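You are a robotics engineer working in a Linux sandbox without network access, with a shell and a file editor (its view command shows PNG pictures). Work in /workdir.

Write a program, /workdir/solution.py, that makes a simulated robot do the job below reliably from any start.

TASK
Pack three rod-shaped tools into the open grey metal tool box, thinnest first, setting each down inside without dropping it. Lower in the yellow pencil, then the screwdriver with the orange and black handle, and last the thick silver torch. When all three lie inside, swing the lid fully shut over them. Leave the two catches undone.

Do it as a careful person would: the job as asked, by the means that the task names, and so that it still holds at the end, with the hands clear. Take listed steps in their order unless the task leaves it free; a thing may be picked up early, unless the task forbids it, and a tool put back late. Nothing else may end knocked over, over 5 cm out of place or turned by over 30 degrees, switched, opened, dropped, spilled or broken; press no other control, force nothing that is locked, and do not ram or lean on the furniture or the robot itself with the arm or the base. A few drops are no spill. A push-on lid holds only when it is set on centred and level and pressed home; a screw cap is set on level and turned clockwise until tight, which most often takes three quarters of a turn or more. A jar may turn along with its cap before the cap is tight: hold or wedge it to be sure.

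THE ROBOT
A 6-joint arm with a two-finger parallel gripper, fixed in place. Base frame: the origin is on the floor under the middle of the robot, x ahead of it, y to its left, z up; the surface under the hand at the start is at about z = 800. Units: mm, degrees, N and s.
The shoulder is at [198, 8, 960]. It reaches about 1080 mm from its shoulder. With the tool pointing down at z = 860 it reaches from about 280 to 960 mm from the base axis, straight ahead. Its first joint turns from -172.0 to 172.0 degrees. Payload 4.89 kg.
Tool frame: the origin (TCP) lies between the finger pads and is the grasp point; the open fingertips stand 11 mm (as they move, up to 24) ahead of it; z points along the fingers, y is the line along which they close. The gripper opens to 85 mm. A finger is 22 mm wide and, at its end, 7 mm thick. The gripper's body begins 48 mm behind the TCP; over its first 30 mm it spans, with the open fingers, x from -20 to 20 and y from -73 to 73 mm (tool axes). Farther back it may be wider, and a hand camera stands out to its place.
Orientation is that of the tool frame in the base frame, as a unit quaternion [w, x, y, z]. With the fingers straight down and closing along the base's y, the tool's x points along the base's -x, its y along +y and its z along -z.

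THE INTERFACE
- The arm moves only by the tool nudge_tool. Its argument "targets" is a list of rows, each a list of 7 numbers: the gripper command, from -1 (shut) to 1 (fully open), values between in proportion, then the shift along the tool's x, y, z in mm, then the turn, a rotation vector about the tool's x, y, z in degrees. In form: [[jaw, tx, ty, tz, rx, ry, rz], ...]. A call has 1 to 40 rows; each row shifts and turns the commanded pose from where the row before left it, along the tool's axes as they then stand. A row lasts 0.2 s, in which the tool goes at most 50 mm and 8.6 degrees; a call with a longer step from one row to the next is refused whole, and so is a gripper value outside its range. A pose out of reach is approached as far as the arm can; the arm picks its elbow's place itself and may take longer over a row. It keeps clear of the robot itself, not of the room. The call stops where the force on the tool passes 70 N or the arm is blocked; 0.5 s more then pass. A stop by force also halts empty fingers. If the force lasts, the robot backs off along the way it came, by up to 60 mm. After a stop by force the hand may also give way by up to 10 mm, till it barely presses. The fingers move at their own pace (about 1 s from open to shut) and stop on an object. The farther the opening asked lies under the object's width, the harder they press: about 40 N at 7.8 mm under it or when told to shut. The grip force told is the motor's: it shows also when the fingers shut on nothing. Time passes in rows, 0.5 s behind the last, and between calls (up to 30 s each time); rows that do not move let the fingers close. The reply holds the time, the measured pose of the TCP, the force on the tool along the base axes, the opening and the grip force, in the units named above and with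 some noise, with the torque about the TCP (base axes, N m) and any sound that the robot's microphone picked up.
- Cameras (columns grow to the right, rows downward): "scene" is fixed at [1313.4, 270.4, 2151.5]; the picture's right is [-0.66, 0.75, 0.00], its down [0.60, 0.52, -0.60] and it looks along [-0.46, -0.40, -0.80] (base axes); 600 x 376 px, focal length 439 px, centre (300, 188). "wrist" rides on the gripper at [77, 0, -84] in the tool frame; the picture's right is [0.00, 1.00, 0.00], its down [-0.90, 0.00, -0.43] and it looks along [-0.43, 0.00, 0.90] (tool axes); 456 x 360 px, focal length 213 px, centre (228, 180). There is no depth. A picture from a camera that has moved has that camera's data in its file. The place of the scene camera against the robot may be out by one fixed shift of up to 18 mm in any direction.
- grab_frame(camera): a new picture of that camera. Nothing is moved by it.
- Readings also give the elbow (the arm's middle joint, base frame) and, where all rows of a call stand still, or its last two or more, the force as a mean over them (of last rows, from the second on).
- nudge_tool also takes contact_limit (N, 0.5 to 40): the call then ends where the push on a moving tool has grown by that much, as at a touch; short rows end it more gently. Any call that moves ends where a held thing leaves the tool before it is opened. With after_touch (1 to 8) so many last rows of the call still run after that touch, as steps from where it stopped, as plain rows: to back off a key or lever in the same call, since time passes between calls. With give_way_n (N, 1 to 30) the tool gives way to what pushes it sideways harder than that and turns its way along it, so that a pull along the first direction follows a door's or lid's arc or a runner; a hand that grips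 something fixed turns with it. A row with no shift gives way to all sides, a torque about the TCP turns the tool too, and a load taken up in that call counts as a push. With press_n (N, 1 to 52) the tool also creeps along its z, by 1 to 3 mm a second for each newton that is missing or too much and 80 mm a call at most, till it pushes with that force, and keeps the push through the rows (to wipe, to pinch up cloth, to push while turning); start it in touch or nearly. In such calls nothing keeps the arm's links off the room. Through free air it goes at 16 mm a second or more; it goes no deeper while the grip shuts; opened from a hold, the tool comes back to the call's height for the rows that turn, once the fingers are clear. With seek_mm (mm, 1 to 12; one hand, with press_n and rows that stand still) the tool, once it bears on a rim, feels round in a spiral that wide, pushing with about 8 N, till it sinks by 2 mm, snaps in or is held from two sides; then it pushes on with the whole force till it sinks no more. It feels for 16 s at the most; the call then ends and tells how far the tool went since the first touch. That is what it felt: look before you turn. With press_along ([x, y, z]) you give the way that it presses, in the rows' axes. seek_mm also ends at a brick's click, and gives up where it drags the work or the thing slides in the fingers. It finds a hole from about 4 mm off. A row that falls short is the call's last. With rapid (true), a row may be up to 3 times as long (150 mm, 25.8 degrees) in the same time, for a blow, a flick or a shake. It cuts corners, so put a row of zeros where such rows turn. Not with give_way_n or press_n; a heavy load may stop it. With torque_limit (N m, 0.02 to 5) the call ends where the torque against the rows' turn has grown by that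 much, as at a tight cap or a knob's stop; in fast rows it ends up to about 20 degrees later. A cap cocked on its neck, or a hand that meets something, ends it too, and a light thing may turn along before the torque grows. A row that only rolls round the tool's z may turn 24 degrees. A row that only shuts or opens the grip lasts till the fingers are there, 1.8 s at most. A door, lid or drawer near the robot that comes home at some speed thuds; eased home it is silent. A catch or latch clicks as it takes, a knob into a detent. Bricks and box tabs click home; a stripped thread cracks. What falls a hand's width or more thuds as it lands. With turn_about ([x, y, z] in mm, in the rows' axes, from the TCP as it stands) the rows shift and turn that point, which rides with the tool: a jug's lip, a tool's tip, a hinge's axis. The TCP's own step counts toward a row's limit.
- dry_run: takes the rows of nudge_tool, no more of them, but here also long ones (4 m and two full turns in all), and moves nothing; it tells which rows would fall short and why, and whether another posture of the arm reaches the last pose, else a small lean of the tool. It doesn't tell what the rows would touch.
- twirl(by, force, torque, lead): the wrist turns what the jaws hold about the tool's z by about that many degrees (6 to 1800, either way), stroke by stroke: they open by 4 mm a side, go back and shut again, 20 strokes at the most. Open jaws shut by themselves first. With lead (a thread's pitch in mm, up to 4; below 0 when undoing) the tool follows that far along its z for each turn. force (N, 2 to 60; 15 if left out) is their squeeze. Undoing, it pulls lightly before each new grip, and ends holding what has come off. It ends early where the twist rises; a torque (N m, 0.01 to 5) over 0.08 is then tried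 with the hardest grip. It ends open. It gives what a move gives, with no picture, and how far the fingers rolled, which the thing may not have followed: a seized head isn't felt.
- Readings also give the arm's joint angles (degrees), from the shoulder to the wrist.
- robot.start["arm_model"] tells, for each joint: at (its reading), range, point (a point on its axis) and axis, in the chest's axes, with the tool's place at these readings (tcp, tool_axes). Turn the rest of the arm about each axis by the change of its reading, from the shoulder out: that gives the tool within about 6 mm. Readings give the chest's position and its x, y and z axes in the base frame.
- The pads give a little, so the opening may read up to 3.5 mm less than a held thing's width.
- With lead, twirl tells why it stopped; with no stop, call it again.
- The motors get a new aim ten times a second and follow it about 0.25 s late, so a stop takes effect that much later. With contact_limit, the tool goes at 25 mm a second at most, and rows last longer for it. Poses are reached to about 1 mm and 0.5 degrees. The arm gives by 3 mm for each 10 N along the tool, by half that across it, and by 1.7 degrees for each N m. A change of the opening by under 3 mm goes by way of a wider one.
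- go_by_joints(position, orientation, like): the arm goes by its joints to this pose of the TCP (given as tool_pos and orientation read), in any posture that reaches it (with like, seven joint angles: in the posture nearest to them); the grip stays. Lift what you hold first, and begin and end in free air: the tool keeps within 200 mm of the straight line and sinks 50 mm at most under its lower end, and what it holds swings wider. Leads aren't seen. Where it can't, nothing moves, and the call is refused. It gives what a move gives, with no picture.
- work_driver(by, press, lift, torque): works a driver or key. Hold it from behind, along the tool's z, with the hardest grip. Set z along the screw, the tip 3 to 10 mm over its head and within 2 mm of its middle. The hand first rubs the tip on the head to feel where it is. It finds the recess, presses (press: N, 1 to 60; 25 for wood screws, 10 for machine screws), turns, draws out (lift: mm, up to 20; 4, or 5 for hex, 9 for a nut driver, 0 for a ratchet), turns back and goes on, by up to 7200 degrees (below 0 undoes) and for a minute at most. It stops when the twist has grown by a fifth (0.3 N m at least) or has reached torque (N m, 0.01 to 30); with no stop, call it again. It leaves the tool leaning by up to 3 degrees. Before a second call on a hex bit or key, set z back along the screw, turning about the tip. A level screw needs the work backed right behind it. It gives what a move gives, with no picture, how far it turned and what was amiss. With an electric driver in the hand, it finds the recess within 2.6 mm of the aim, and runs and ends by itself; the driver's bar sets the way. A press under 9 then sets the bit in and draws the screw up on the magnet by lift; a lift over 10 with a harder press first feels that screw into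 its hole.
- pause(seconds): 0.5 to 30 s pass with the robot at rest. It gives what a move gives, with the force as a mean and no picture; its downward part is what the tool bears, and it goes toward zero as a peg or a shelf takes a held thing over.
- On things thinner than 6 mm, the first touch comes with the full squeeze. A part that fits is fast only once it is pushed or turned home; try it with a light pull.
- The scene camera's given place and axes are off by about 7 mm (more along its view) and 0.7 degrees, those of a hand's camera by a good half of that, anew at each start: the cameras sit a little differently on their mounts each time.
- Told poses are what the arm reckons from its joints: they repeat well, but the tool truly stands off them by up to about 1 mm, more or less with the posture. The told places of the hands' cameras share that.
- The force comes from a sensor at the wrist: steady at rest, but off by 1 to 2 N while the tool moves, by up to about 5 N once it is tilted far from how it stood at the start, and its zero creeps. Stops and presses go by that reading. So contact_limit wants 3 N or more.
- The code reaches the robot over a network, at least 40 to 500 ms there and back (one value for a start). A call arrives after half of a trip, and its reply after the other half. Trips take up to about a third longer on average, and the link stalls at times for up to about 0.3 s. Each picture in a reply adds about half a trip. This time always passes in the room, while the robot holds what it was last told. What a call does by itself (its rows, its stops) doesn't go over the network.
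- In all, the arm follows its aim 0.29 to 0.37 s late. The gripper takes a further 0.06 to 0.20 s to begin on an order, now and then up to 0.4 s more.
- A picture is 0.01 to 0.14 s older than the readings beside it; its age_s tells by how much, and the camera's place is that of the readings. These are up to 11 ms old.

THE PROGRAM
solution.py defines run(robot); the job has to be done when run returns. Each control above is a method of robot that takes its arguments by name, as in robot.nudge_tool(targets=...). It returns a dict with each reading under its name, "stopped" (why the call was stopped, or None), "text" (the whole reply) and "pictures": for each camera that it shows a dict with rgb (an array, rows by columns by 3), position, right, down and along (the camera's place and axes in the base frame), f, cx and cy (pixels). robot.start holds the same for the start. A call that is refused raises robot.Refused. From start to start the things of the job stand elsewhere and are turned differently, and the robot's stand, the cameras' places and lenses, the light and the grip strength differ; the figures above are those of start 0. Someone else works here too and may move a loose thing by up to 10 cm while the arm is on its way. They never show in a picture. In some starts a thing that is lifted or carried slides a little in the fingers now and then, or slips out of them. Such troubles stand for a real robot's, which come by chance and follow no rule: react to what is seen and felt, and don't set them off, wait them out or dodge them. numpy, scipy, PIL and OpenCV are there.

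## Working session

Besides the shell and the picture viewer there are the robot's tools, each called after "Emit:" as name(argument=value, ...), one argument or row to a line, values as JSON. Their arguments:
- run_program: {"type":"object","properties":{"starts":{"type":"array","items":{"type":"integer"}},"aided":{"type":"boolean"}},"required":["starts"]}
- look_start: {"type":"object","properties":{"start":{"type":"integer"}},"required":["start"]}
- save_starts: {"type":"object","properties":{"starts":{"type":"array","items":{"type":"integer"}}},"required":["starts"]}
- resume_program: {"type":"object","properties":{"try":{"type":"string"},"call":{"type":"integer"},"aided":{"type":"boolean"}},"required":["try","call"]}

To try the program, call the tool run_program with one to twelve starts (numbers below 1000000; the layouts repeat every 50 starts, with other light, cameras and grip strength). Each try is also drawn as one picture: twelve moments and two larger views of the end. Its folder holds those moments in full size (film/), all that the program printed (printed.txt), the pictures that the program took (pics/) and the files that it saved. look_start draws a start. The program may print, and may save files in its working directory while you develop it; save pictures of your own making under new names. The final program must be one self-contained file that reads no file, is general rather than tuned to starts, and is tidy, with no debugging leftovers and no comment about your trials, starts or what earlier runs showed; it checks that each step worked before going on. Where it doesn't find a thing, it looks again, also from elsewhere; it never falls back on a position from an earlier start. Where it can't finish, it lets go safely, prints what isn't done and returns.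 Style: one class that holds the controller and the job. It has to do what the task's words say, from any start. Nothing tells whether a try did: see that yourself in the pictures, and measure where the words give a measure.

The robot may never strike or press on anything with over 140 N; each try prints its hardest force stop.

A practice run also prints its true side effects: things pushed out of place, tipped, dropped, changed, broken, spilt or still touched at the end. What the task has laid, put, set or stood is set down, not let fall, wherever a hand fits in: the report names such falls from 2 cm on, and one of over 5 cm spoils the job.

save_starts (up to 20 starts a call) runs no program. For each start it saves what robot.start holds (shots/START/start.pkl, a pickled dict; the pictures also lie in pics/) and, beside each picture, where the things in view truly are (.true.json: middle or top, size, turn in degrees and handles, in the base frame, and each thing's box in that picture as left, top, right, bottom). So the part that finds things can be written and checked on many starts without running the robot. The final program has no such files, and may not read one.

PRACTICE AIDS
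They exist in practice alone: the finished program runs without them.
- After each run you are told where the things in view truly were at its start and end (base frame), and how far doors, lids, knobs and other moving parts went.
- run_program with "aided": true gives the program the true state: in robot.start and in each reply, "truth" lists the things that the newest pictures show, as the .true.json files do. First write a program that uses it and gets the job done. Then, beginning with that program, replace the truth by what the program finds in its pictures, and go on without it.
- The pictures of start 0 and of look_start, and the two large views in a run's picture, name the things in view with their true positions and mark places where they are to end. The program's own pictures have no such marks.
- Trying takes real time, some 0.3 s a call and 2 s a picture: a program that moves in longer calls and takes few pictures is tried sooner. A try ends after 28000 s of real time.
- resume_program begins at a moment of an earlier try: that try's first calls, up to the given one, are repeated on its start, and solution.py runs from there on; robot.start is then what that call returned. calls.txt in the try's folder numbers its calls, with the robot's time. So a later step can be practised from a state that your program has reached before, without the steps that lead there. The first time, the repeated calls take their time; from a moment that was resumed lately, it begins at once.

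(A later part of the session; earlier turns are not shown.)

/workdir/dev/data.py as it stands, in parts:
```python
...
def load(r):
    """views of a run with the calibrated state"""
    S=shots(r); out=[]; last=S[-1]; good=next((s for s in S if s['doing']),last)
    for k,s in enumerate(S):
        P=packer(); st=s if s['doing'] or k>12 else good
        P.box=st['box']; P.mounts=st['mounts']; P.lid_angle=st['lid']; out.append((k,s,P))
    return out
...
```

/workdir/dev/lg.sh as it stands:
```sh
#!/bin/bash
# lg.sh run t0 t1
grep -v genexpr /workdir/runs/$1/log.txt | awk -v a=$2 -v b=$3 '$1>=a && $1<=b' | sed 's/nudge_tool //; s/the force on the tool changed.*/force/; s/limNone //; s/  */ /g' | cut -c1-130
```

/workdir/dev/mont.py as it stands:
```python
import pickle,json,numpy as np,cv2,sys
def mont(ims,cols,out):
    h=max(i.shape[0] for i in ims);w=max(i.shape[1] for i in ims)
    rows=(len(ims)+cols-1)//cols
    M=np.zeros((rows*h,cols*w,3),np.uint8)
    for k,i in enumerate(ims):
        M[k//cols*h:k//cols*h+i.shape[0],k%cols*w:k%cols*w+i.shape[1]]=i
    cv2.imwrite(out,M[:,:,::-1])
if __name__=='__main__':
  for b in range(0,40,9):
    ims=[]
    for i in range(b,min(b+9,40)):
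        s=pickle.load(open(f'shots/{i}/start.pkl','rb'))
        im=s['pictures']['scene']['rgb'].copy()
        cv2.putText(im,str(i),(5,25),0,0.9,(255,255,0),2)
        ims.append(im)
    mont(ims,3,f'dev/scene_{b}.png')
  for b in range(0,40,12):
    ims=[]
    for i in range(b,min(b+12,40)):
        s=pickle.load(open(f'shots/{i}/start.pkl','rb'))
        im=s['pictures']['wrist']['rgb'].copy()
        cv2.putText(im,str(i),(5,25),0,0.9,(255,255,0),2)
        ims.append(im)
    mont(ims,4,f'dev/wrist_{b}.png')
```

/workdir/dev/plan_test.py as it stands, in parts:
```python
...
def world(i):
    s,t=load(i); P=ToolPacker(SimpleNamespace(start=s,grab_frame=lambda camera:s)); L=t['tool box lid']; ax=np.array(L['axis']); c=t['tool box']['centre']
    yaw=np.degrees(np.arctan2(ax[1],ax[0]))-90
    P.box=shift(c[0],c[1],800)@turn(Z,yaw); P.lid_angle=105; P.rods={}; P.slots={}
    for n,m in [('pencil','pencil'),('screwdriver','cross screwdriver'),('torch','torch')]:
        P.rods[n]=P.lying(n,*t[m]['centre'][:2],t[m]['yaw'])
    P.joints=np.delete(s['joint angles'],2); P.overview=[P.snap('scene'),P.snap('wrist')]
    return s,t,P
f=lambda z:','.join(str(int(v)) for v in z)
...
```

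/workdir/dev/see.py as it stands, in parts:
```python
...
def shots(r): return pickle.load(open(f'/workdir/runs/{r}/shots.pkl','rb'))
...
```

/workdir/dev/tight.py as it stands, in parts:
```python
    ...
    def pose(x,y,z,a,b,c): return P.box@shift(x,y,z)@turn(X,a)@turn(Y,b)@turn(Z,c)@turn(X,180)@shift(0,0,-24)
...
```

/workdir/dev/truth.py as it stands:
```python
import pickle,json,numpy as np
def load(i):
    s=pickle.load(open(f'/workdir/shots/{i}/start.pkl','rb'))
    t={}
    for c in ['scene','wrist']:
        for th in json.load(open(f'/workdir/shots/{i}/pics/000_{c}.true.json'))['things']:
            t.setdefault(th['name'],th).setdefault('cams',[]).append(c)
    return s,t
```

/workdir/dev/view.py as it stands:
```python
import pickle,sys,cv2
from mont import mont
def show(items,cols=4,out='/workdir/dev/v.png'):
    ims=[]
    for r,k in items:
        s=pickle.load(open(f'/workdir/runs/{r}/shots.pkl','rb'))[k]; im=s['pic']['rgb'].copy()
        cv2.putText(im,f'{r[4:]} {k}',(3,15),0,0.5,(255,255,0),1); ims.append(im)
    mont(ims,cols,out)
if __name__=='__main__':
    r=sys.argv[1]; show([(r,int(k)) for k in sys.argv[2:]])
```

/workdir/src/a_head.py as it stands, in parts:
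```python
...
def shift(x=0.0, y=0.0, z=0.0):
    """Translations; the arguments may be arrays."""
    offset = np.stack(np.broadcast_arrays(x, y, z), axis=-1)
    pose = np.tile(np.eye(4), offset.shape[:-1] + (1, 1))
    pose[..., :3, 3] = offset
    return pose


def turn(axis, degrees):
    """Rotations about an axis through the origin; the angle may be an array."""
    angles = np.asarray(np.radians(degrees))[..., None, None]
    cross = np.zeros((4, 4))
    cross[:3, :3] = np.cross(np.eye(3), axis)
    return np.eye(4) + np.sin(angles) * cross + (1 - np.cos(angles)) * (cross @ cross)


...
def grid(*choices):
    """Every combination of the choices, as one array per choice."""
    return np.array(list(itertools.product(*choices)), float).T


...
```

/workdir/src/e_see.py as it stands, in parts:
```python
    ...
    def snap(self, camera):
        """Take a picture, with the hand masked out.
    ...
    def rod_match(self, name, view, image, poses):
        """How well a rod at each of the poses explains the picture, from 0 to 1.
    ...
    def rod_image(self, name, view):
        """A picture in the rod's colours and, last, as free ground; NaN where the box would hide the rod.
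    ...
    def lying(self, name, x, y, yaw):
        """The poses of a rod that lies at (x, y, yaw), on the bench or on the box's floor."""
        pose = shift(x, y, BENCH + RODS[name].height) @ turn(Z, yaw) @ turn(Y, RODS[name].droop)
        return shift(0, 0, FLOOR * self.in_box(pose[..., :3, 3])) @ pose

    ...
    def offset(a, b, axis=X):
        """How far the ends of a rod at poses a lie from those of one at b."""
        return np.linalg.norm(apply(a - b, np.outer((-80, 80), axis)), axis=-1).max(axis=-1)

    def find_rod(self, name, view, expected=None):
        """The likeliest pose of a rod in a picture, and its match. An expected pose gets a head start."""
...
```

Emit:
run_program(
  starts=[162,264,223,262,314,220,237,243],
  aided=true,
)

```text
start 162: the program ran to its end; ended at 457 s after 139 calls; force stops 0; side effects: none; picture: runs/025_start162/film.png
truly, at the start (base frame, mm): pencil middle [288.0, -353.0, 804.0], turned 19.0 degrees; tool box middle [450.0, -651.0, 866.0], turned -90.0 degrees; cross screwdriver middle [519.0, -836.0, 815.0], turned -170.0 degrees; torch middle [369.0, -180.0, 822.0], turned 147.0 degrees; tool box lid middle [450.0, -810.0, 1025.0], turned to 105.0 degrees (shut 0.0, open 105.0)
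truly, at the end (base frame, mm): tool box middle [450.0, -650.0, 866.0], turned -90.0 degrees; tool box lid middle [450.0, -645.0, 962.0], turned to -0.0 degrees (shut 0.0, open 105.0); right tool box catch middle [340.0, -520.0, 891.0], turned to 80.0 degrees (shut 0.0, open 80.0); left tool box catch middle [560.0, -520.0, 891.0], turned to 80.0 degrees (shut 0.0, open 80.0)
truly, parts that move: tool box lid turns from 0 (shut) to 105 (open) degrees: 105 at the start, -0 to 105 on the way, -0 at the end; left tool box catch turns from 0 (shut) to 80 (open) degrees: 80 at the start, 80 to 80 on the way, 80 at the end; right tool box catch turns from 0 (shut) to 80 (open) degrees: 80 at the start, 80 to 80 on the way, 80 at the end; meter on key slides from 0 (shut) to 2 (open) mm: -0 at the start, -0 to -0 on the way, -0 at the end; gauge plunger slides from 0 (shut) to 40 (open) mm: -0 at the start, -0 to -0 on the way, -0 at the end
186 DRAG screwdriver [91.  0. 58.  1. -7.] [-210.   -1.]
228 DRAG screwdriver [ 54.  -0. -15.   0.   0.] [ -0. -35.]
The three tools lie in the box and its lid is shut.
real 430s

start 264: the program ran to its end; ended at 350 s after 109 calls; force stops 0; side effects: torch was let fall 3 cm into its place; picture: runs/025_start264/film.png
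truly, at the start (base frame, mm): pencil middle [267.0, -335.0, 804.0], turned 58.0 degrees; tool box middle [450.0, -651.0, 866.0], turned -90.0 degrees; cross screwdriver middle [465.0, -843.0, 815.0], turned 26.0 degrees; torch middle [353.0, -155.0, 822.0], turned 126.0 degrees; tool box lid middle [450.0, -810.0, 1025.0], turned to 105.0 degrees (shut 0.0, open 105.0)
truly, at the end (base frame, mm): tool box middle [450.0, -651.0, 866.0], turned -90.0 degrees; tool box lid middle [450.0, -646.0, 962.0], turned to -0.0 degrees (shut 0.0, open 105.0); right tool box catch middle [340.0, -520.0, 891.0], turned to 80.0 degrees (shut 0.0, open 80.0); left tool box catch middle [560.0, -520.0, 891.0], turned to 80.0 degrees (shut 0.0, open 80.0)
truly, parts that move: tool box lid turns from 0 (shut) to 105 (open) degrees: 105 at the start, -0 to 105 on the way, -0 at the end; left tool box catch turns from 0 (shut) to 80 (open) degrees: 80 at the start, 80 to 80 on the way, 80 at the end; right tool box catch turns from 0 (shut) to 80 (open) degrees: 80 at the start, 80 to 80 on the way, 80 at the end; meter on key slides from 0 (shut) to 2 (open) mm: -0 at the start, -0 to -0 on the way, -0 at the end; gauge plunger slides from 0 (shut) to 40 (open) mm: -0 at the start, -0 to -0 on the way, -0 at the end; gauge clear key slides from 0 (shut) to 2 (open) mm: -0 at the start, -0 to -0 on the way, -0 at the end
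132 DRAG screwdriver [-82. -21.  47.   0.  -9.] [-175.   -2.]
159 inhand screwdriver err [ 5. 10. -1.] yaw 7
275 inhand torch err [55. -1. -5.] yaw -2
The three tools lie in the box and its lid is shut.
real 397s

start 223: the program ran to its end; ended at 415 s after 120 calls; force stops 0; side effects: none; picture: runs/025_start223/film.png
truly, at the start (base frame, mm): pencil middle [650.0, -175.0, 804.0], turned 177.0 degrees; tool box middle [664.0, -382.0, 866.0], turned 77.0 degrees; cross screwdriver middle [564.0, -849.0, 815.0], turned 125.0 degrees; torch middle [696.0, -7.0, 822.0], turned 67.0 degrees; tool box lid middle [700.0, -226.0, 1025.0], turned to 105.0 degrees (shut 0.0, open 105.0)
truly, at the end (base frame, mm): tool box middle [667.0, -382.0, 866.0], turned 77.0 degrees; tool box lid middle [665.0, -387.0, 962.0], turned to -0.0 degrees (shut 0.0, open 105.0); left tool box catch middle [529.0, -484.0, 891.0], turned to 80.0 degrees (shut 0.0, open 80.0); right tool box catch middle [743.0, -535.0, 891.0], turned to 80.0 degrees (shut 0.0, open 80.0)
truly, parts that move: tool box lid turns from 0 (shut) to 105 (open) degrees: 105 at the start, -0 to 105 on the way, -0 at the end; left tool box catch turns from 0 (shut) to 80 (open) degrees: 80 at the start, 80 to 80 on the way, 80 at the end; right tool box catch turns from 0 (shut) to 80 (open) degrees: 80 at the start, 80 to 80 on the way, 80 at the end; gauge plunger slides from 0 (shut) to 40 (open) mm: -0 at the start, -0 to -0 on the way, -0 at the end; meter on key slides from 0 (shut) to 2 (open) mm: -0 at the start, -0 to -0 on the way, -0 at the end
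62 DRAG pencil [ -0.   1. -21.   0. -35.] [-36.  69.]
88   #24 nudge_tool rows11 lim12 -> [ 645.1 -166.   833.4] F[ 0.8  1.6 -0.2] gap0.0 stopped in row 4: the held thing left the tool; the commande 
102 DRAG pencil [ 16.   0. -20.   0. -35.] [-35.  69.]
128   #38 nudge_tool rows11 lim12 -> [ 627.  -161.7  833.5] F[0.4 1.  0. ] gap0.0 stopped in row 4: the held thing left the tool; the commande 
The three tools lie in the box and its lid is shut.
real 402s

start 262: the program ran to its end; ended at 364 s after 118 calls; force stops 0; side effects: none; picture: runs/025_start262/film.png
truly, at the start (base frame, mm): pencil middle [288.0, -353.0, 804.0], turned 19.0 degrees; tool box middle [450.0, -651.0, 866.0], turned -90.0 degrees; cross screwdriver middle [519.0, -836.0, 815.0], turned -171.0 degrees; torch middle [369.0, -180.0, 822.0], turned 147.0 degrees; tool box lid middle [450.0, -810.0, 1025.0], turned to 105.0 degrees (shut 0.0, open 105.0); right tool box catch middle [340.0, -520.0, 891.0], turned to 80.0 degrees (shut 0.0, open 80.0)
truly, at the end (base frame, mm): tool box middle [450.0, -651.0, 866.0], turned -90.0 degrees; tool box lid middle [450.0, -646.0, 962.0], turned to -0.0 degrees (shut 0.0, open 105.0); right tool box catch middle [340.0, -520.0, 891.0], turned to 80.0 degrees (shut 0.0, open 80.0); left tool box catch middle [560.0, -520.0, 891.0], turned to 80.0 degrees (shut 0.0, open 80.0)
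truly, parts that move: tool box lid turns from 0 (shut) to 105 (open) degrees: 105 at the start, 0 to 105 on the way, -0 at the end; right tool box catch turns from 0 (shut) to 80 (open) degrees: 80 at the start, 80 to 80 on the way, 80 at the end; left tool box catch turns from 0 (shut) to 80 (open) degrees: 80 at the start, 80 to 80 on the way, 80 at the end; meter on key slides from 0 (shut) to 2 (open) mm: -0 at the start, -0 to -0 on the way, -0 at the end; gauge plunger slides from 0 (shut) to 40 (open) mm: -0 at the start, -0 to -0 on the way, -0 at the end
132 DRAG screwdriver [91. 13. 57.  1. -0.] [-210.  -35.]
250 PICK FAILED torch
The three tools lie in the box and its lid is shut.
real 398s

start 314: the program ran to its end; ended at 365 s after 111 calls; force stops 0; side effects: none; picture: runs/025_start314/film.png
truly, at the start (base frame, mm): pencil middle [267.0, -335.0, 804.0], turned 58.0 degrees; tool box middle [450.0, -651.0, 866.0], turned -90.0 degrees; cross screwdriver middle [465.0, -843.0, 815.0], turned 26.0 degrees; torch middle [353.0, -155.0, 822.0], turned 126.0 degrees; tool box lid middle [450.0, -810.0, 1025.0], turned to 105.0 degrees (shut 0.0, open 105.0)
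truly, at the end (base frame, mm): tool box middle [450.0, -650.0, 866.0], turned -90.0 degrees; tool box lid middle [450.0, -645.0, 962.0], turned to -0.0 degrees (shut 0.0, open 105.0); right tool box catch middle [340.0, -520.0, 891.0], turned to 80.0 degrees (shut 0.0, open 80.0); left tool box catch middle [560.0, -520.0, 891.0], turned to 80.0 degrees (shut 0.0, open 80.0)
truly, parts that move: tool box lid turns from 0 (shut) to 105 (open) degrees: 105 at the start, -0 to 105 on the way, -0 at the end; left tool box catch turns from 0 (shut) to 80 (open) degrees: 80 at the start, 80 to 80 on the way, 80 at the end; right tool box catch turns from 0 (shut) to 80 (open) degrees: 80 at the start, 80 to 80 on the way, 80 at the end; meter on key slides from 0 (shut) to 2 (open) mm: -0 at the start, -0 to -0 on the way, -0 at the end; gauge plunger slides from 0 (shut) to 40 (open) mm: -0 at the start, -0 to -0 on the way, -0 at the end
134 DRAG screwdriver [-82. -20.  47.   0.  -8.] [-175.   -1.]
159 inhand screwdriver err [7. 9. 2.] yaw 5
The three tools lie in the box and its lid is shut.
real 395s

start 220: the program ran to its end; ended at 389 s after 119 calls; force stops 0; side effects: none; picture: runs/025_start220/film.png
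truly, at the start (base frame, mm): pencil middle [475.0, 545.0, 804.0], turned 28.0 degrees; tool box middle [606.0, 228.0, 866.0], turned -137.0 degrees; cross screwdriver middle [945.0, -16.0, 815.0], turned 173.0 degrees; torch middle [191.0, 723.0, 822.0], turned -31.0 degrees; tool box lid middle [489.0, 120.0, 1025.0], turned to 105.0 degrees (shut 0.0, open 105.0)
truly, at the end (base frame, mm): tool box middle [606.0, 228.0, 866.0], turned -137.0 degrees; tool box lid middle [609.0, 232.0, 962.0], turned to -0.0 degrees (shut 0.0, open 105.0); left tool box catch middle [776.0, 237.0, 891.0], turned to 80.0 degrees (shut 0.0, open 80.0); right tool box catch middle [626.0, 398.0, 891.0], turned to 80.0 degrees (shut 0.0, open 80.0)
truly, parts that move: tool box lid turns from 0 (shut) to 105 (open) degrees: 105 at the start, 0 to 105 on the way, -0 at the end; right tool box catch turns from 0 (shut) to 80 (open) degrees: 80 at the start, 80 to 80 on the way, 80 at the end; left tool box catch turns from 0 (shut) to 80 (open) degrees: 80 at the start, 80 to 80 on the way, 80 at the end; gauge plunger slides from 0 (shut) to 40 (open) mm: -0 at the start, -0 to -0 on the way, -0 at the end; meter on key slides from 0 (shut) to 2 (open) mm: -0 at the start, -0 to -0 on the way, -0 at the end
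129 DRAG screwdriver [ 10.  -8. -15.   0.  -0.] [-35. -70.]
155 PICK FAILED screwdriver
162 DRAG screwdriver [38. -8. -6.  0.  0.] [-35. -70.]
The three tools lie in the box and its lid is shut.
real 395s

start 237: the program ran to its end; ended at 392 s after 118 calls; force stops 0; side effects: none; picture: runs/025_start237/film.png
truly, at the start (base frame, mm): pencil middle [579.0, 80.0, 804.0], turned 61.0 degrees; tool box middle [864.0, -386.0, 866.0], turned 0.0 degrees; cross screwdriver middle [656.0, -799.0, 815.0], turned 64.0 degrees; torch middle [554.0, 304.0, 822.0], turned 31.0 degrees; tool box lid middle [1024.0, -387.0, 1025.0], turned to 105.0 degrees (shut 0.0, open 105.0)
truly, at the end (base frame, mm): tool box middle [864.0, -386.0, 866.0], turned 0.0 degrees; tool box lid middle [859.0, -386.0, 962.0], turned to -0.0 degrees (shut 0.0, open 105.0); left tool box catch middle [734.0, -276.0, 891.0], turned to 80.0 degrees (shut 0.0, open 80.0); right tool box catch middle [733.0, -496.0, 891.0], turned to 80.0 degrees (shut 0.0, open 80.0); gauge plunger middle [1090.0, -230.0, 962.0], slid to -0.0 (shut 0.0, open 40.0)
truly, parts that move: tool box lid turns from 0 (shut) to 105 (open) degrees: 105 at the start, -0 to 105 on the way, -0 at the end; left tool box catch turns from 0 (shut) to 80 (open) degrees: 80 at the start, 80 to 80 on the way, 80 at the end; right tool box catch turns from 0 (shut) to 80 (open) degrees: 80 at the start, 80 to 80 on the way, 80 at the end; gauge plunger slides from 0 (shut) to 40 (open) mm: -0 at the start, -0 to -0 on the way, -0 at the end; count key slides from 0 (shut) to 6 (open) mm: -0 at the start, -0 to -0 on the way, -0 at the end; meter on key slides from 0 (shut) to 2 (open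) mm: -0 at the start, -0 to -0 on the way, -0 at the end
84 PICK FAILED pencil
168 DRAG screwdriver [ 17. -21.   4.   1.  -0.] [-105.  105.]
The three tools lie in the box and its lid is shut.
real 403s

start 243: the program ran to its end; ended at 413 s after 125 calls; force stops 0; side effects: none; picture: runs/025_start243/film.png
truly, at the start (base frame, mm): pencil middle [596.0, 168.0, 804.0], turned -152.0 degrees; tool box middle [718.0, -63.0, 866.0], turned 90.0 degrees; cross screwdriver middle [536.0, -482.0, 815.0], turned 97.0 degrees; torch middle [648.0, 367.0, 822.0], turned 84.0 degrees; tool box lid middle [717.0, 97.0, 1025.0], turned to 105.0 degrees (shut 0.0, open 105.0)
truly, at the end (base frame, mm): tool box middle [718.0, -62.0, 866.0], turned 90.0 degrees; tool box lid middle [718.0, -67.0, 962.0], turned to -0.0 degrees (shut 0.0, open 105.0); right tool box catch middle [828.0, -193.0, 891.0], turned to 80.0 degrees (shut 0.0, open 80.0); left tool box catch middle [608.0, -193.0, 891.0], turned to 80.0 degrees (shut 0.0, open 80.0)
truly, parts that move: tool box lid turns from 0 (shut) to 105 (open) degrees: 105 at the start, -0 to 105 on the way, -0 at the end; left tool box catch turns from 0 (shut) to 80 (open) degrees: 80 at the start, 80 to 80 on the way, 80 at the end; right tool box catch turns from 0 (shut) to 80 (open) degrees: 80 at the start, 80 to 80 on the way, 80 at the end; meter on key slides from 0 (shut) to 2 (open) mm: -0 at the start, -0 to -0 on the way, -0 at the end; gauge plunger slides from 0 (shut) to 40 (open) mm: -0 at the start, -0 to -0 on the way, -0 at the end
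66 DRAG pencil [ -5.   3. -15.   0. -35.] [-1. 70.]
96 PICK FAILED pencil
104 DRAG pencil [ 66.   0. -15.   0. -22.] [35. 70.]
The three tools lie in the box and its lid is shut.
real 420s
```

```bash
cd /workdir; dev/lg.sh 025_start264 240 300; echo; dev/lg.sh 025_start223 60 200
```

```text
 245.2 #76 rows14 -> [ 368.8 -214. 995.2] F[ 1.2 -0.1 -0.3] gap84.7 
 245.2 find torch shot23 locate m0.82 [ 356. -157.] err 6 z822
 245.2 find pencil shot23 follow m0.23 [ 538. -389.] err 367 z807
 245.2 find screwdriver shot23 follow m0.26 [606. -10.] err 828 z818
 245.2 pick torch [-20. -0. -0. 0.] [ -3. 103. 315. -0. 0.] [ 569. -633. 831.] settle0
 253.0 #78 rows1 -> [ 369.3 -213.3 995.2] F[ 1.1 -0.1 -0.2] gap52.1 
 254.7 #79 rows5 -> [ 368.5 -173. 958.1] F[ 0.6 -0.1 0.5] gap52.1 
 258.7 #80 rows7 lim10 -> [ 368.7 -173.1 877.5] F[ 0.8 -0.4 0.6] gap52.1 
 258.7 find torch shot24 still_there m0.40 [ 357. -149.] off 9 err 49 z822
 262.5 #82 rows5 lim10 -> [ 368. -172.4 827.9] F[ 1. -0.5 0.7] gap52.1 
 262.5 find torch shot25 still_there m0.31 [ 357. -158.] off 11 err 56 z822
 265.1 #84 rows1 -> [ 368. -172.6 828.1] F[0.8 0. 1.1] gap30.4 
 266.8 #85 rows5 -> [ 369. -172.4 860.5] F[ 0.2 0.2 -2.2] gap30.0 
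 268.5 #86 rows5 -> [ 368.2 -172.6 957.1] F[ 0.8 0.2 -1.8] gap30.0 
 274.7 #87 rows26 -> [ 570.9 -633.8 1045.2] F[ 0.8 -0.1 -1.4] gap30.0 
 274.7 inhand torch err [55. -1. -5.] yaw -2
 284.6 #89 rows19 lim10 -> [ 569. -633. 833.6] F[0.8 1.5 0.3] gap29.6 stopped in row 19: force
 285.6 #90 rows1 -> [ 568.9 -632.5 834.7] F[ 1.2 1.5 -2.4] gap29.6 
 286.7 #91 rows1 -> [ 568.4 -633.2 835.9] F[0.4 0.3 1. ] gap42.4 
 290.4 #92 rows15 -> [ 569.1 -634.2 1045.3] F[ 0.8 0.3 -0.2] gap42.4 
 293.4 #93 rows7 -> [ 456.2 -629. 1286.6] F[0.5 0.7 0.9] gap42.4 
 294.9 #94 rows1 -> [ 456.2 -629.1 1286.6] F[0.7 0.4 0.5] gap85.1 

 61.9 #13 rows30 -> [698.5 -97. 969.9] F[ 0. -0.5 0.9] gap85.1 
 61.9 find pencil shot7 locate m0.91 [ 650. -175.] err 1 z804
 61.9 find torch shot7 follow m0.80 [698. -5.] err 4 z822
 61.9 find screwdriver shot7 follow m0.39 [ 677. -173.] err 749 z815
 61.9 DRAG pencil [ -0. 1. -21. 0. -35.] [-36. 69.]
 69.2 #15 rows1 -> [698.5 -97.1 969.9] F[0.8 0.4 0. ] gap31.7 
 73.5 #16 rows17 -> [ 628.3 -102.8 934.8] F[0.3 1.3 0.1] gap31.7 
 77.4 #17 rows7 lim10 -> [ 640.2 -146.4 869.8] F[ 0. 0.9 -0.6] gap31.7 
 77.4 find pencil shot8 still_there m0.69 [ 647. -175.] off 3 err 3 z804
 81.1 #19 rows5 lim10 -> [ 648.4 -174.4 827.4] F[ 1.2 1.3 -0.1] gap31.7 
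 81.1 find pencil shot9 still_there m0.51 [ 653. -175.] off 3 err 3 z804
 83.8 #21 rows4 lim4 -> [ 648.4 -174.5 826.2] F[1. 1.1 0.1] gap31.7 stopped in row 4: force
 84.7 #22 rows1 -> [ 648.4 -174.5 826.2] F[1.3 1.3 0.3] gap31.7 
 86.2 #23 rows1 -> [ 648.7 -174.7 829.8] F[-0.5 1.3 6.9] gap7.3 
 87.7 #24 rows11 lim12 -> [ 645.1 -166. 833.4] F[ 0.8 1.6 -0.2] gap0.0 stopped in row 4: the held thing left the tool; the command
 93.8 #25 rows12 lim12 -> [ 627.7 -102.1 934.9] F[ 0.4 0. -1.4] gap0.0 
 99.8 #26 rows23 -> [631.4 -85.4 973.3] F[0.7 0. 0. ] gap0.0 
 101.9 #27 rows1 -> [631.3 -85.5 973.4] F[0.5 0.3 0. ] gap85.1 
 101.9 find pencil shot10 locate m0.89 [ 648. -173.] err 2 z804
 101.9 find torch shot10 follow m0.36 [703. -30.] err 174 z822
 101.9 find screwdriver shot10 follow m0.39 [ 672. -186.] err 746 z815
 101.9 DRAG pencil [ 16. 0. -20. 0. -35.] [-35. 69.]
 108.7 #29 rows1 -> [631.3 -85.5 973.4] F[0.4 1. 0. ] gap31.7 
 114.4 #30 rows25 -> [615. -94.9 933.7] F[ 1.3 -0.1 0.1] gap31.7 
 118.3 #31 rows7 lim10 -> [ 625.1 -140. 868.6] F[0.6 0.7 0.2] gap31.7 
 118.3 find pencil shot11 still_there m0.59 [ 648. -173.] off 1 err 1 z804
 122.0 #33 rows5 lim10 -> [ 631.3 -168.1 828.5] F[ 0.5 0.5 -1.3] gap31.7 
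 122.0 find pencil shot12 still_there m0.48 [ 649. -173.] off 2 err 1 z804
 124.6 #35 rows5 lim4 -> [ 630.8 -167.9 825.6] F[ 1.2 0.9 -0.1] gap31.7 stopped in row 5: force
 125.5 #36 rows1 -> [ 631. -168. 826.7] F[ 0.8 1. -0.8] gap31.7 
 127.0 #37 rows1 -> [ 631.3 -167.9 830.2] F[0.3 1.2 6.9] gap6.3 
 128.4 #38 rows11 lim12 -> [ 627. -161.7 833.5] F[0.4 1. 0. ] gap0.0 stopped in row 4: the held thing left the tool; the commande 
 134.4 #39 rows12 lim12 -> [615.3 -94.5 933.9] F[ 1.1 0.5 -1. ] gap0.0 
 140.8 #40 rows25 -> [618.9 -85.7 970.4] F[ 0.8 0.4 -0.8] gap0.0 
 142.9 #41 rows1 -> [619. -85.8 970.4] F[ 0.7 1.2 -0.9] gap85.1 
 142.9 find pencil shot13 locate m0.92 [ 642. -170.] err 1 z804
 142.9 find torch shot13 follow m0.35 [702. -17.] err 166 z822
 142.9 find screwdriver shot13 follow m0.42 [ 623. -166.] err 718 z815
 142.9 pick pencil [ 37. 5. -15. 0.] [ 49. 79. 260. 19. -0.] [ 629. -339. 831.] settle1
 154.0 #43 rows1 -> [619. -85.9 970.4] F[1.2 0.8 0. ] gap32.0 
 159.3 #44 rows23 -> [597.8 -86. 939. ] F[ 0.3 0.2 -1.2] gap32.0 
 163.2 #45 rows7 lim10 -> [ 605. -127.7 872. ] F[ 0.2 1.3 -0.1] gap32.0 
 163.2 find pencil shot14 still_there m0.58 [ 642. -170.] off 1 err 1 z804
 166.7 #47 rows5 lim10 -> [ 610.5 -152.4 827.9] F[1.3 0.3 0.1] gap32.0 
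 166.7 find pencil shot15 still_there m0.79 [ 639. -168.] off 4 err 4 z804
 169.0 #49 rows4 lim4 -> [ 610.5 -152.6 827. ] F[ 0.4 -0.1 1.4] gap32.0 stopped in row 4: force
 169.9 #50 rows1 -> [ 610.5 -152.7 828.1] F[0.2 0.5 0. ] gap32.0 
 171.4 #51 rows1 -> [ 610.6 -152.7 828.1] F[-0.6 1. -0.5] gap6.9 
 173.1 #52 rows5 -> [ 607.4 -136.3 856. ] F[ 1.1 0.5 -1.5] gap6.9 
 174.8 #53 rows5 -> [597.7 -86.4 939.7] F[ 1.1 0.2 -0.9] gap6.9 
 183.1 #54 rows38 -> [ 653.6 -427.9 1043.3] F[1.8 1.1 1.6] gap6.9 
 183.1 inhand pencil err [-1. 1. 0.] yaw -1
 193.7 #56 rows21 lim5 -> [ 629.3 -338.4 830.1] F[1.3 0. 1.5] gap6.9 stopped in row 21: force
 194.6 #57 rows1 -> [ 629.3 -338.3 832.5] F[ 0.9 -0.3 0.5] gap6.9 
 195.8 #58 rows1 -> [ 629.3 -338.2 832.8] F[1.6 0. 2. ] gap22.1 
 199.8 #59 rows16 -> [ 653.4 -428.8 1042.3] F[0.1 0.5 0.8] gap22.1 
```

```bash
cd /workdir; dev/lg.sh 025_start243 60 135; echo; dev/lg.sh 025_start220 128 190; grep -h check_box runs/025_start223/log.txt
```

```text
 65.7 #13 rows27 -> [631.5 232. 976.1] F[0.3 1.1 0.9] gap85.2 
 65.7 find pencil shot7 locate m0.84 [595. 168.] err 1 z804
 65.7 find screwdriver shot7 follow m0.40 [614. 184.] err 708 z815
 65.7 find torch shot7 follow m0.62 [648. 375.] err 168 z822
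 65.7 DRAG pencil [ -5. 3. -15. 0. -35.] [-1. 70.]
 73.6 #15 rows1 -> [631.5 232. 976. ] F[0.1 0.5 0. ] gap32.4 
 77.1 #16 rows13 -> [569.8 226.7 941.3] F[ 0.9 1.9 -0.7] gap32.4 
 81.2 #17 rows7 lim10 -> [588.2 193.5 872.1] F[ 0.4 1.3 -0.9] gap32.4 
 81.2 find pencil shot8 still_there m0.73 [595. 168.] off 0 err 1 z804
 85.3 #19 rows5 lim10 -> [599. 171.2 827.8] F[ 0.6 1.8 -0.5] gap32.4 
 85.3 find pencil shot9 still_there m0.60 [595. 168.] off 1 err 1 z804
 88.3 #21 rows4 lim4 -> [599.5 171. 826.5] F[-0.4 0.5 0. ] gap32.4 stopped in row 4: force
 89.4 #22 rows1 -> [599.3 171.3 827.4] F[ 0.5 1.2 -1.1] gap32.4 
 91.3 #23 rows1 -> [600.4 171.1 832.9] F[-0.5 1.1 7.7] gap0.0 
 93.3 #24 rows1 -> [600.2 171.2 832.5] F[ 0.4 1.4 -2. ] gap32.0 
 95.5 #25 rows7 -> [569.4 227.4 936.3] F[ 0.2 0.7 -1.2] gap32.0 
 95.5 PICK FAILED pencil
 102.0 #26 rows24 -> [542.2 209.7 974.4] F[ 1.1 1.2 -0.9] gap32.0 
 103.8 #27 rows1 -> [542.2 209.7 974.4] F[ 0.6 1.4 -0.9] gap85.2 
 103.8 find pencil shot10 locate m0.89 [592. 169.] err 2 z804
 103.8 find screwdriver shot10 follow m0.39 [616. 172.] err 706 z815
 103.8 find torch shot10 follow m0.64 [644. 339.] err 28 z822
 103.8 DRAG pencil [ 66. 0. -15. 0. -22.] [35. 70.]
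 111.0 #29 rows1 -> [542.2 209.7 974.4] F[ 0.9 1. -0.7] gap31.6 
 116.9 #30 rows24 -> [457.2 134.9 934.8] F[ 0.1 1.2 -0.4] gap31.6 
 121.0 #31 rows7 lim10 -> [502.2 143. 869.4] F[-0.2 0.9 -1.1] gap31.6 
 121.0 find pencil shot11 still_there m0.37 [593. 169.] off 1 err 2 z804
 125.1 #33 rows5 lim10 -> [529.7 147. 827.3] F[ 0.4 0.9 -0.6] gap31.6 
 125.1 find pencil shot12 still_there m0.38 [593. 169.] off 1 err 1 z804
 128.0 #35 rows4 lim4 -> [529.7 147.1 825.7] F[-0.1 0.7 -0.4] gap31.6 stopped in row 4: force
 129.0 #36 rows1 -> [529.7 147.2 826.7] F[ 0.1 0.7 -1. ] gap31.6 
 130.7 #37 rows1 -> [529.7 147.4 827.5] F[0.9 1.6 1.8] gap7.6 

 129.4 #37 rows13 -> [899.9 30.9 986.5] F[0.6 0.1 0.3] gap85.1 
 129.4 find screwdriver shot13 locate m0.91 [945. -15.] err 4 z815
 129.4 find pencil shot13 follow m0.31 [981. 176.] err 335 z807
 129.4 find torch shot13 follow m0.52 [941. -16.] err 1067 z822
 129.4 DRAG screwdriver [ 10. -8. -15. 0. -0.] [-35. -70.]
 135.0 #39 rows1 -> [899.6 31.1 986.6] F[ 0.2 -0.1 0.8] gap50.1 
 140.0 #40 rows21 -> [889.2 -29.1 953.8] F[-0.5 0.5 0.2] gap50.1 
 144.0 #41 rows7 lim10 -> [913. -21. 876.6] F[-0.4 -0.1 0.1] gap50.1 
 144.0 find screwdriver shot14 still_there m0.79 [946. -14.] off 1 err 4 z815
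 147.8 #43 rows5 lim10 -> [929.1 -16.1 830.8] F[-0.2 0.2 0.4] gap50.1 
 147.8 find screwdriver shot15 still_there m0.30 [947. -16.] off 3 err 4 z815
 150.8 #45 rows1 -> [929. -16. 831.] F[0.1 0.8 0.8] gap5.9 
 152.4 #46 rows1 -> [929. -16.1 830.9] F[-0.2 0. 0.1] gap50.1 
 154.6 #47 rows7 -> [889.8 -28.9 953.3] F[-0.4 0.1 -0.5] gap50.1 
 154.6 PICK FAILED screwdriver
 160.0 #48 rows20 -> [897.8 -54.2 987.6] F[-0.5 0.2 0.1] gap50.1 
 161.6 #49 rows1 -> [897.8 -54.2 987.5] F[-0.5 0. 0.1] gap84.8 
 161.6 find screwdriver shot16 locate m0.90 [947. -16.] err 4 z815
 161.6 find pencil shot16 follow m0.21 [944. 172.] err 312 z807
 161.6 find torch shot16 follow m0.55 [938. -16.] err 1063 z822
 161.6 DRAG screwdriver [38. -8. -6. 0. 0.] [-35. -70.]
 167.3 #51 rows1 -> [897.8 -54.2 987.5] F[-0.4 -0.1 -0.2] gap30.0 
 171.9 #52 rows19 -> [885.9 -28.4 955.9] F[-0.6 -0.2 0.6] gap30.0 
 175.9 #53 rows7 lim10 -> [898.4 -19.7 877.8] F[-0.4 -0.2 0. ] gap30.0 
 178.7 #54 rows5 lim10 -> [907.2 -12.7 829.1] F[-0.5 0.1 0.1] gap30.0 
 180.5 #55 rows1 -> [907.1 -12.6 828.9] F[-0.7 -0.1 0.1] gap5.9 
 184.7 #56 rows11 lim12 -> [871.1 -82.5 836.6] F[-0.1 0.4 -0.8] gap5.9 
 184.7 inhand screwdriver err [1. 2. 3.] yaw 0
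 186.2 #58 rows2 lim10 -> [871.8 -83.2 828.6] F[-1.7 0.6 3.7] gap5.9 
 187.2 #59 rows1 -> [871.9 -83.2 828.9] F[-0.7 0. 0.6] gap5.9 
 188.4 #60 rows1 -> [871.9 -83.3 828.1] F[-0.6 0. 0.2] gap19.9 
 217.7 check_box [ 667.6 -383.3] lid 105 support 0.69 err [-1.1 -0.9] -0.1 true lid 105.0
 289.9 check_box [ 667.9 -383.4] lid 105 support 0.70 err [-1.2 -1.2] -0.0 true lid 105.0
 363.9 check_box [ 668.1 -383.3] lid 105 support 0.71 err [-1.  -1.3] -0.1 true lid 105.0
 414.5 check_box [ 667.6 -385.5] lid 0 support 0.53 err [-3.2 -1.4] 0.1 true lid -0.0
```

```bash
cd /workdir/dev; cat > t7.py <<'EOF'
import pickle,sys
from plan_test import *
from view import show
S=pickle.load(open('/workdir/runs/025_start223/shots.pkl','rb'))
print([(k,s['truth']['tool box']['centre'][:2]) for k,s in enumerate(S[:20]) if 'tool box' in s['truth']])
s,t,P=world(14); S=pickle.load(open('/workdir/runs/025_start264/shots.pkl','rb'))
for k in (23,24,25):
    sh=S[k]; tr=sh['truth']['torch']
    P.robot=SimpleNamespace(grab_frame=lambda camera:{'pictures':{camera:sh['pic']}}); P.pose=sh['tool']; P.opening=sh['opening']; P.mounts=sh['mounts']; P.box=sh['box']
    view=P.snap('wrist'); im,_=P.rod_image('torch',view); f=P.find_rod('torch',view)
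    print(k,tr['centre'],tr['yaw'],'true',P.rod_match('torch',view,im,P.lying('torch',*tr['centre'][:2],tr['yaw'])[None]),'exp',P.rod_match('torch',view,im,sh['rods']['torch'][None]),'free',f.match,f.pose[:2,3])
show([('025_start264',k) for k in (23,24,25,26,27,28)],3)
EOF
python3 t7.py
```

```text
[(0, [664.0, -382.0]), (1, [664.0, -382.0]), (2, [664.0, -382.0]), (3, [664.0, -382.0]), (4, [664.0, -382.0]), (5, [664.0, -382.0]), (6, [664.0, -382.0]), (7, [664.0, -382.0]), (8, [664.0, -382.0]), (9, [666.0, -382.0]), (10, [667.0, -382.0]), (11, [667.0, -382.0]), (12, [667.0, -382.0]), (13, [667.0, -382.0]), (14, [667.0, -382.0]), (15, [667.0, -382.0]), (16, [667.0, -382.0]), (17, [667.0, -382.0]), (18, [667.0, -382.0]), (19, [667.0, -382.0])]
23 [353.0, -155.0, 822.0] 126.0 true [0.7956309] exp [0.73830545] free 0.82024735 [ 356.26908774 -156.5265315 ]
24 [327.0, -111.0, 822.0] 125.0 true [0.3173333] exp [0.22213368] free 0.4507145 [ 334.9334881  -119.20897001]
25 [327.0, -111.0, 822.0] 125.0 true [0.1956981] exp [0.15340401] free 0.34808794 [ 331.15562622 -114.80028395]
```

View /workdir/dev/v.png

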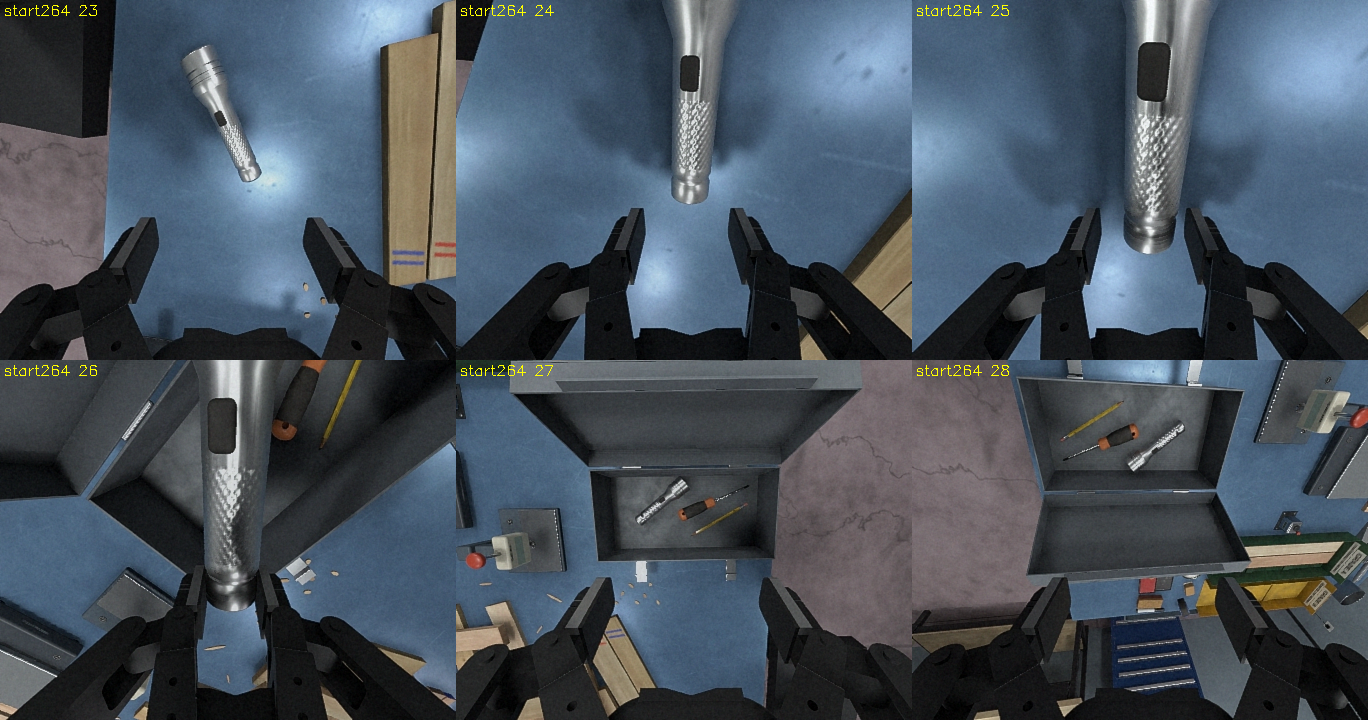

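```bash
cd /workdir/dev; cat > still_data.py <<'EOF'
import glob,re,pickle,sys
NAMES = {'pencil': 'pencil', 'screwdriver': 'cross screwdriver', 'torch': 'torch'}
out=[]
for r in sorted(glob.glob('/workdir/runs/01[6-9]_*')+glob.glob('/workdir/runs/02[0-9]_*')):
    try: S=pickle.load(open(r+'/shots.pkl','rb'))
    except Exception: continue
    for k,sh in enumerate(S):
        if 'still_there' in sh['tag'] and sh['doing'] and NAMES[sh['doing']] in sh['truth']:
            out.append((r.split('/')[-1],k,sh))
pickle.dump(out,open('still.pkl','wb')); import collections; print(collections.Counter(o[2]['doing'] for o in out))
EOF
python3 still_data.py; cat > still_eval.py <<'EOF'
import pickle,sys
from plan_test import *
NAMES = {'pencil': 'pencil', 'screwdriver': 'cross screwdriver', 'torch': 'torch'}
D=pickle.load(open('still.pkl','rb')); s,t,P=world(12); ds=np.arange(-90,91,5)
def one(i):
    r,k,sh=D[i]; n=sh['doing']; tr=sh['truth'][NAMES[n]]
    P.robot=SimpleNamespace(grab_frame=lambda camera:{'pictures':{camera:sh['pic']}}); P.pose=sh['tool']; P.opening=sh['opening']; P.mounts=sh['mounts']; P.box=sh['box']
    view=P.snap('wrist'); im,_=P.rod_image(n,view); true=P.lying(n,*tr['centre'][:2],tr['yaw'])
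    d,y,a=grid(ds,np.arange(-6,6.1,1.5),np.arange(-4,4.1,1))
    m=P.rod_match(n,view,im,true@shift(d,y)@turn(Z,a)).reshape(len(ds),-1).max(axis=1)
    f=P.find_rod(n,view)
    return dict(r=r,k=k,n=n,m=m,free=f.match,off=P.offset(f.pose,true),moved=P.offset(true,sh['rods'][n]),h=sh['tool'][2,3])
if __name__=='__main__':
    from multiprocessing import Pool
    pickle.dump(Pool(2).map(one,range(len(D))),open('still_res.pkl','wb'))
EOF
cat > still_sum.py <<'EOF'
import pickle,numpy as np
R=pickle.load(open('still_res.pkl','rb')); ds=np.arange(-90,91,5)
for n in ('pencil','screwdriver','torch'):
  for low in (0,1):
    Q=[r for r in R if r['n']==n and r['moved']<14 and (r['h']<840)==low]
    print(n,'low' if low else 'near',len(Q),'mean profile',np.mean([r['m'] for r in Q],axis=0)[::3].round(2))
    for k in (.3,.2,.1,.05):
        def alarm(r,d0):
            sc=r['m']*(1-k*np.tanh(abs(ds-d0)/30)); i=sc.argmax()
            return abs(ds[i]-d0)>14 or r['m'][i]<.2 or (r['off']>20 and r['free']*(1-k*np.tanh(r['off']/30))>sc[i])
        print('   k',k,[f"{d0}:{np.mean([alarm(r,d0) for r in Q]):.2f}" for d0 in (-55,-30,0,30,55)])
EOF
OMP_NUM_THREADS=1 timeout 560 python3 still_eval.py; python3 still_sum.py
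```

```text
Counter({'pencil': 117, 'screwdriver': 116, 'torch': 66})
pencil near 55 mean profile [0.27 0.31 0.34 0.38 0.4  0.48 0.7  0.59 0.51 0.43 0.38 0.34 0.31]
   k 0.3 ['-55:1.00', '-30:1.00', '0:0.00', '30:0.65', '55:0.87']
   k 0.2 ['-55:1.00', '-30:1.00', '0:0.00', '30:0.78', '55:0.95']
   k 0.1 ['-55:1.00', '-30:1.00', '0:0.04', '30:0.91', '55:0.98']
   k 0.05 ['-55:1.00', '-30:1.00', '0:0.16', '30:1.00', '55:1.00']
pencil low 49 mean profile [0.26 0.29 0.32 0.34 0.38 0.46 0.66 0.56 0.49 0.41 0.38 0.35 0.32]
   k 0.3 ['-55:1.00', '-30:1.00', '0:0.00', '30:0.55', '55:0.84']
   k 0.2 ['-55:1.00', '-30:1.00', '0:0.00', '30:0.69', '55:0.86']
   k 0.1 ['-55:1.00', '-30:1.00', '0:0.08', '30:0.96', '55:0.98']
   k 0.05 ['-55:1.00', '-30:1.00', '0:0.22', '30:1.00', '55:0.98']
screwdriver near 57 mean profile [0.15 0.16 0.12 0.14 0.16 0.38 0.61 0.3  0.18 0.14 0.15 0.2  0.19]
   k 0.3 ['-55:0.96', '-30:0.98', '0:0.09', '30:0.98', '55:1.00']
   k 0.2 ['-55:0.98', '-30:1.00', '0:0.09', '30:1.00', '55:1.00']
   k 0.1 ['-55:1.00', '-30:1.00', '0:0.09', '30:1.00', '55:1.00']
   k 0.05 ['-55:1.00', '-30:1.00', '0:0.12', '30:1.00', '55:1.00']
screwdriver low 54 mean profile [0.18 0.17 0.14 0.15 0.16 0.34 0.55 0.29 0.19 0.16 0.17 0.23 0.22]
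   k 0.3 ['-55:1.00', '-30:1.00', '0:0.02', '30:0.94', '55:1.00']
   k 0.2 ['-55:1.00', '-30:1.00', '0:0.02', '30:0.98', '55:1.00']
   k 0.1 ['-55:1.00', '-30:1.00', '0:0.04', '30:0.98', '55:1.00']
   k 0.05 ['-55:1.00', '-30:1.00', '0:0.06', '30:1.00', '55:1.00']
torch near 30 mean profile [0.2  0.21 0.29 0.33 0.37 0.43 0.52 0.39 0.28 0.23 0.21 0.2  0.2 ]
   k 0.3 ['-55:0.90', '-30:0.73', '0:0.00', '30:1.00', '55:1.00']
   k 0.2 ['-55:0.90', '-30:0.87', '0:0.03', '30:1.00', '55:1.00']
   k 0.1 ['-55:0.90', '-30:0.90', '0:0.13', '30:1.00', '55:1.00']
   k 0.05 ['-55:0.90', '-30:0.93', '0:0.13', '30:1.00', '55:1.00']
torch low 30 mean profile [0.23 0.22 0.23 0.24 0.26 0.28 0.28 0.25 0.22 0.2  0.2  0.2  0.2 ]
   k 0.3 ['-55:0.53', '-30:0.37', '0:0.17', '30:0.70', '55:0.77']
   k 0.2 ['-55:0.73', '-30:0.60', '0:0.23', '30:0.90', '55:0.97']
   k 0.1 ['-55:0.87', '-30:0.87', '0:0.40', '30:0.97', '55:1.00']
   k 0.05 ['-55:0.90', '-30:0.87', '0:0.57', '30:1.00', '55:1.00']
```

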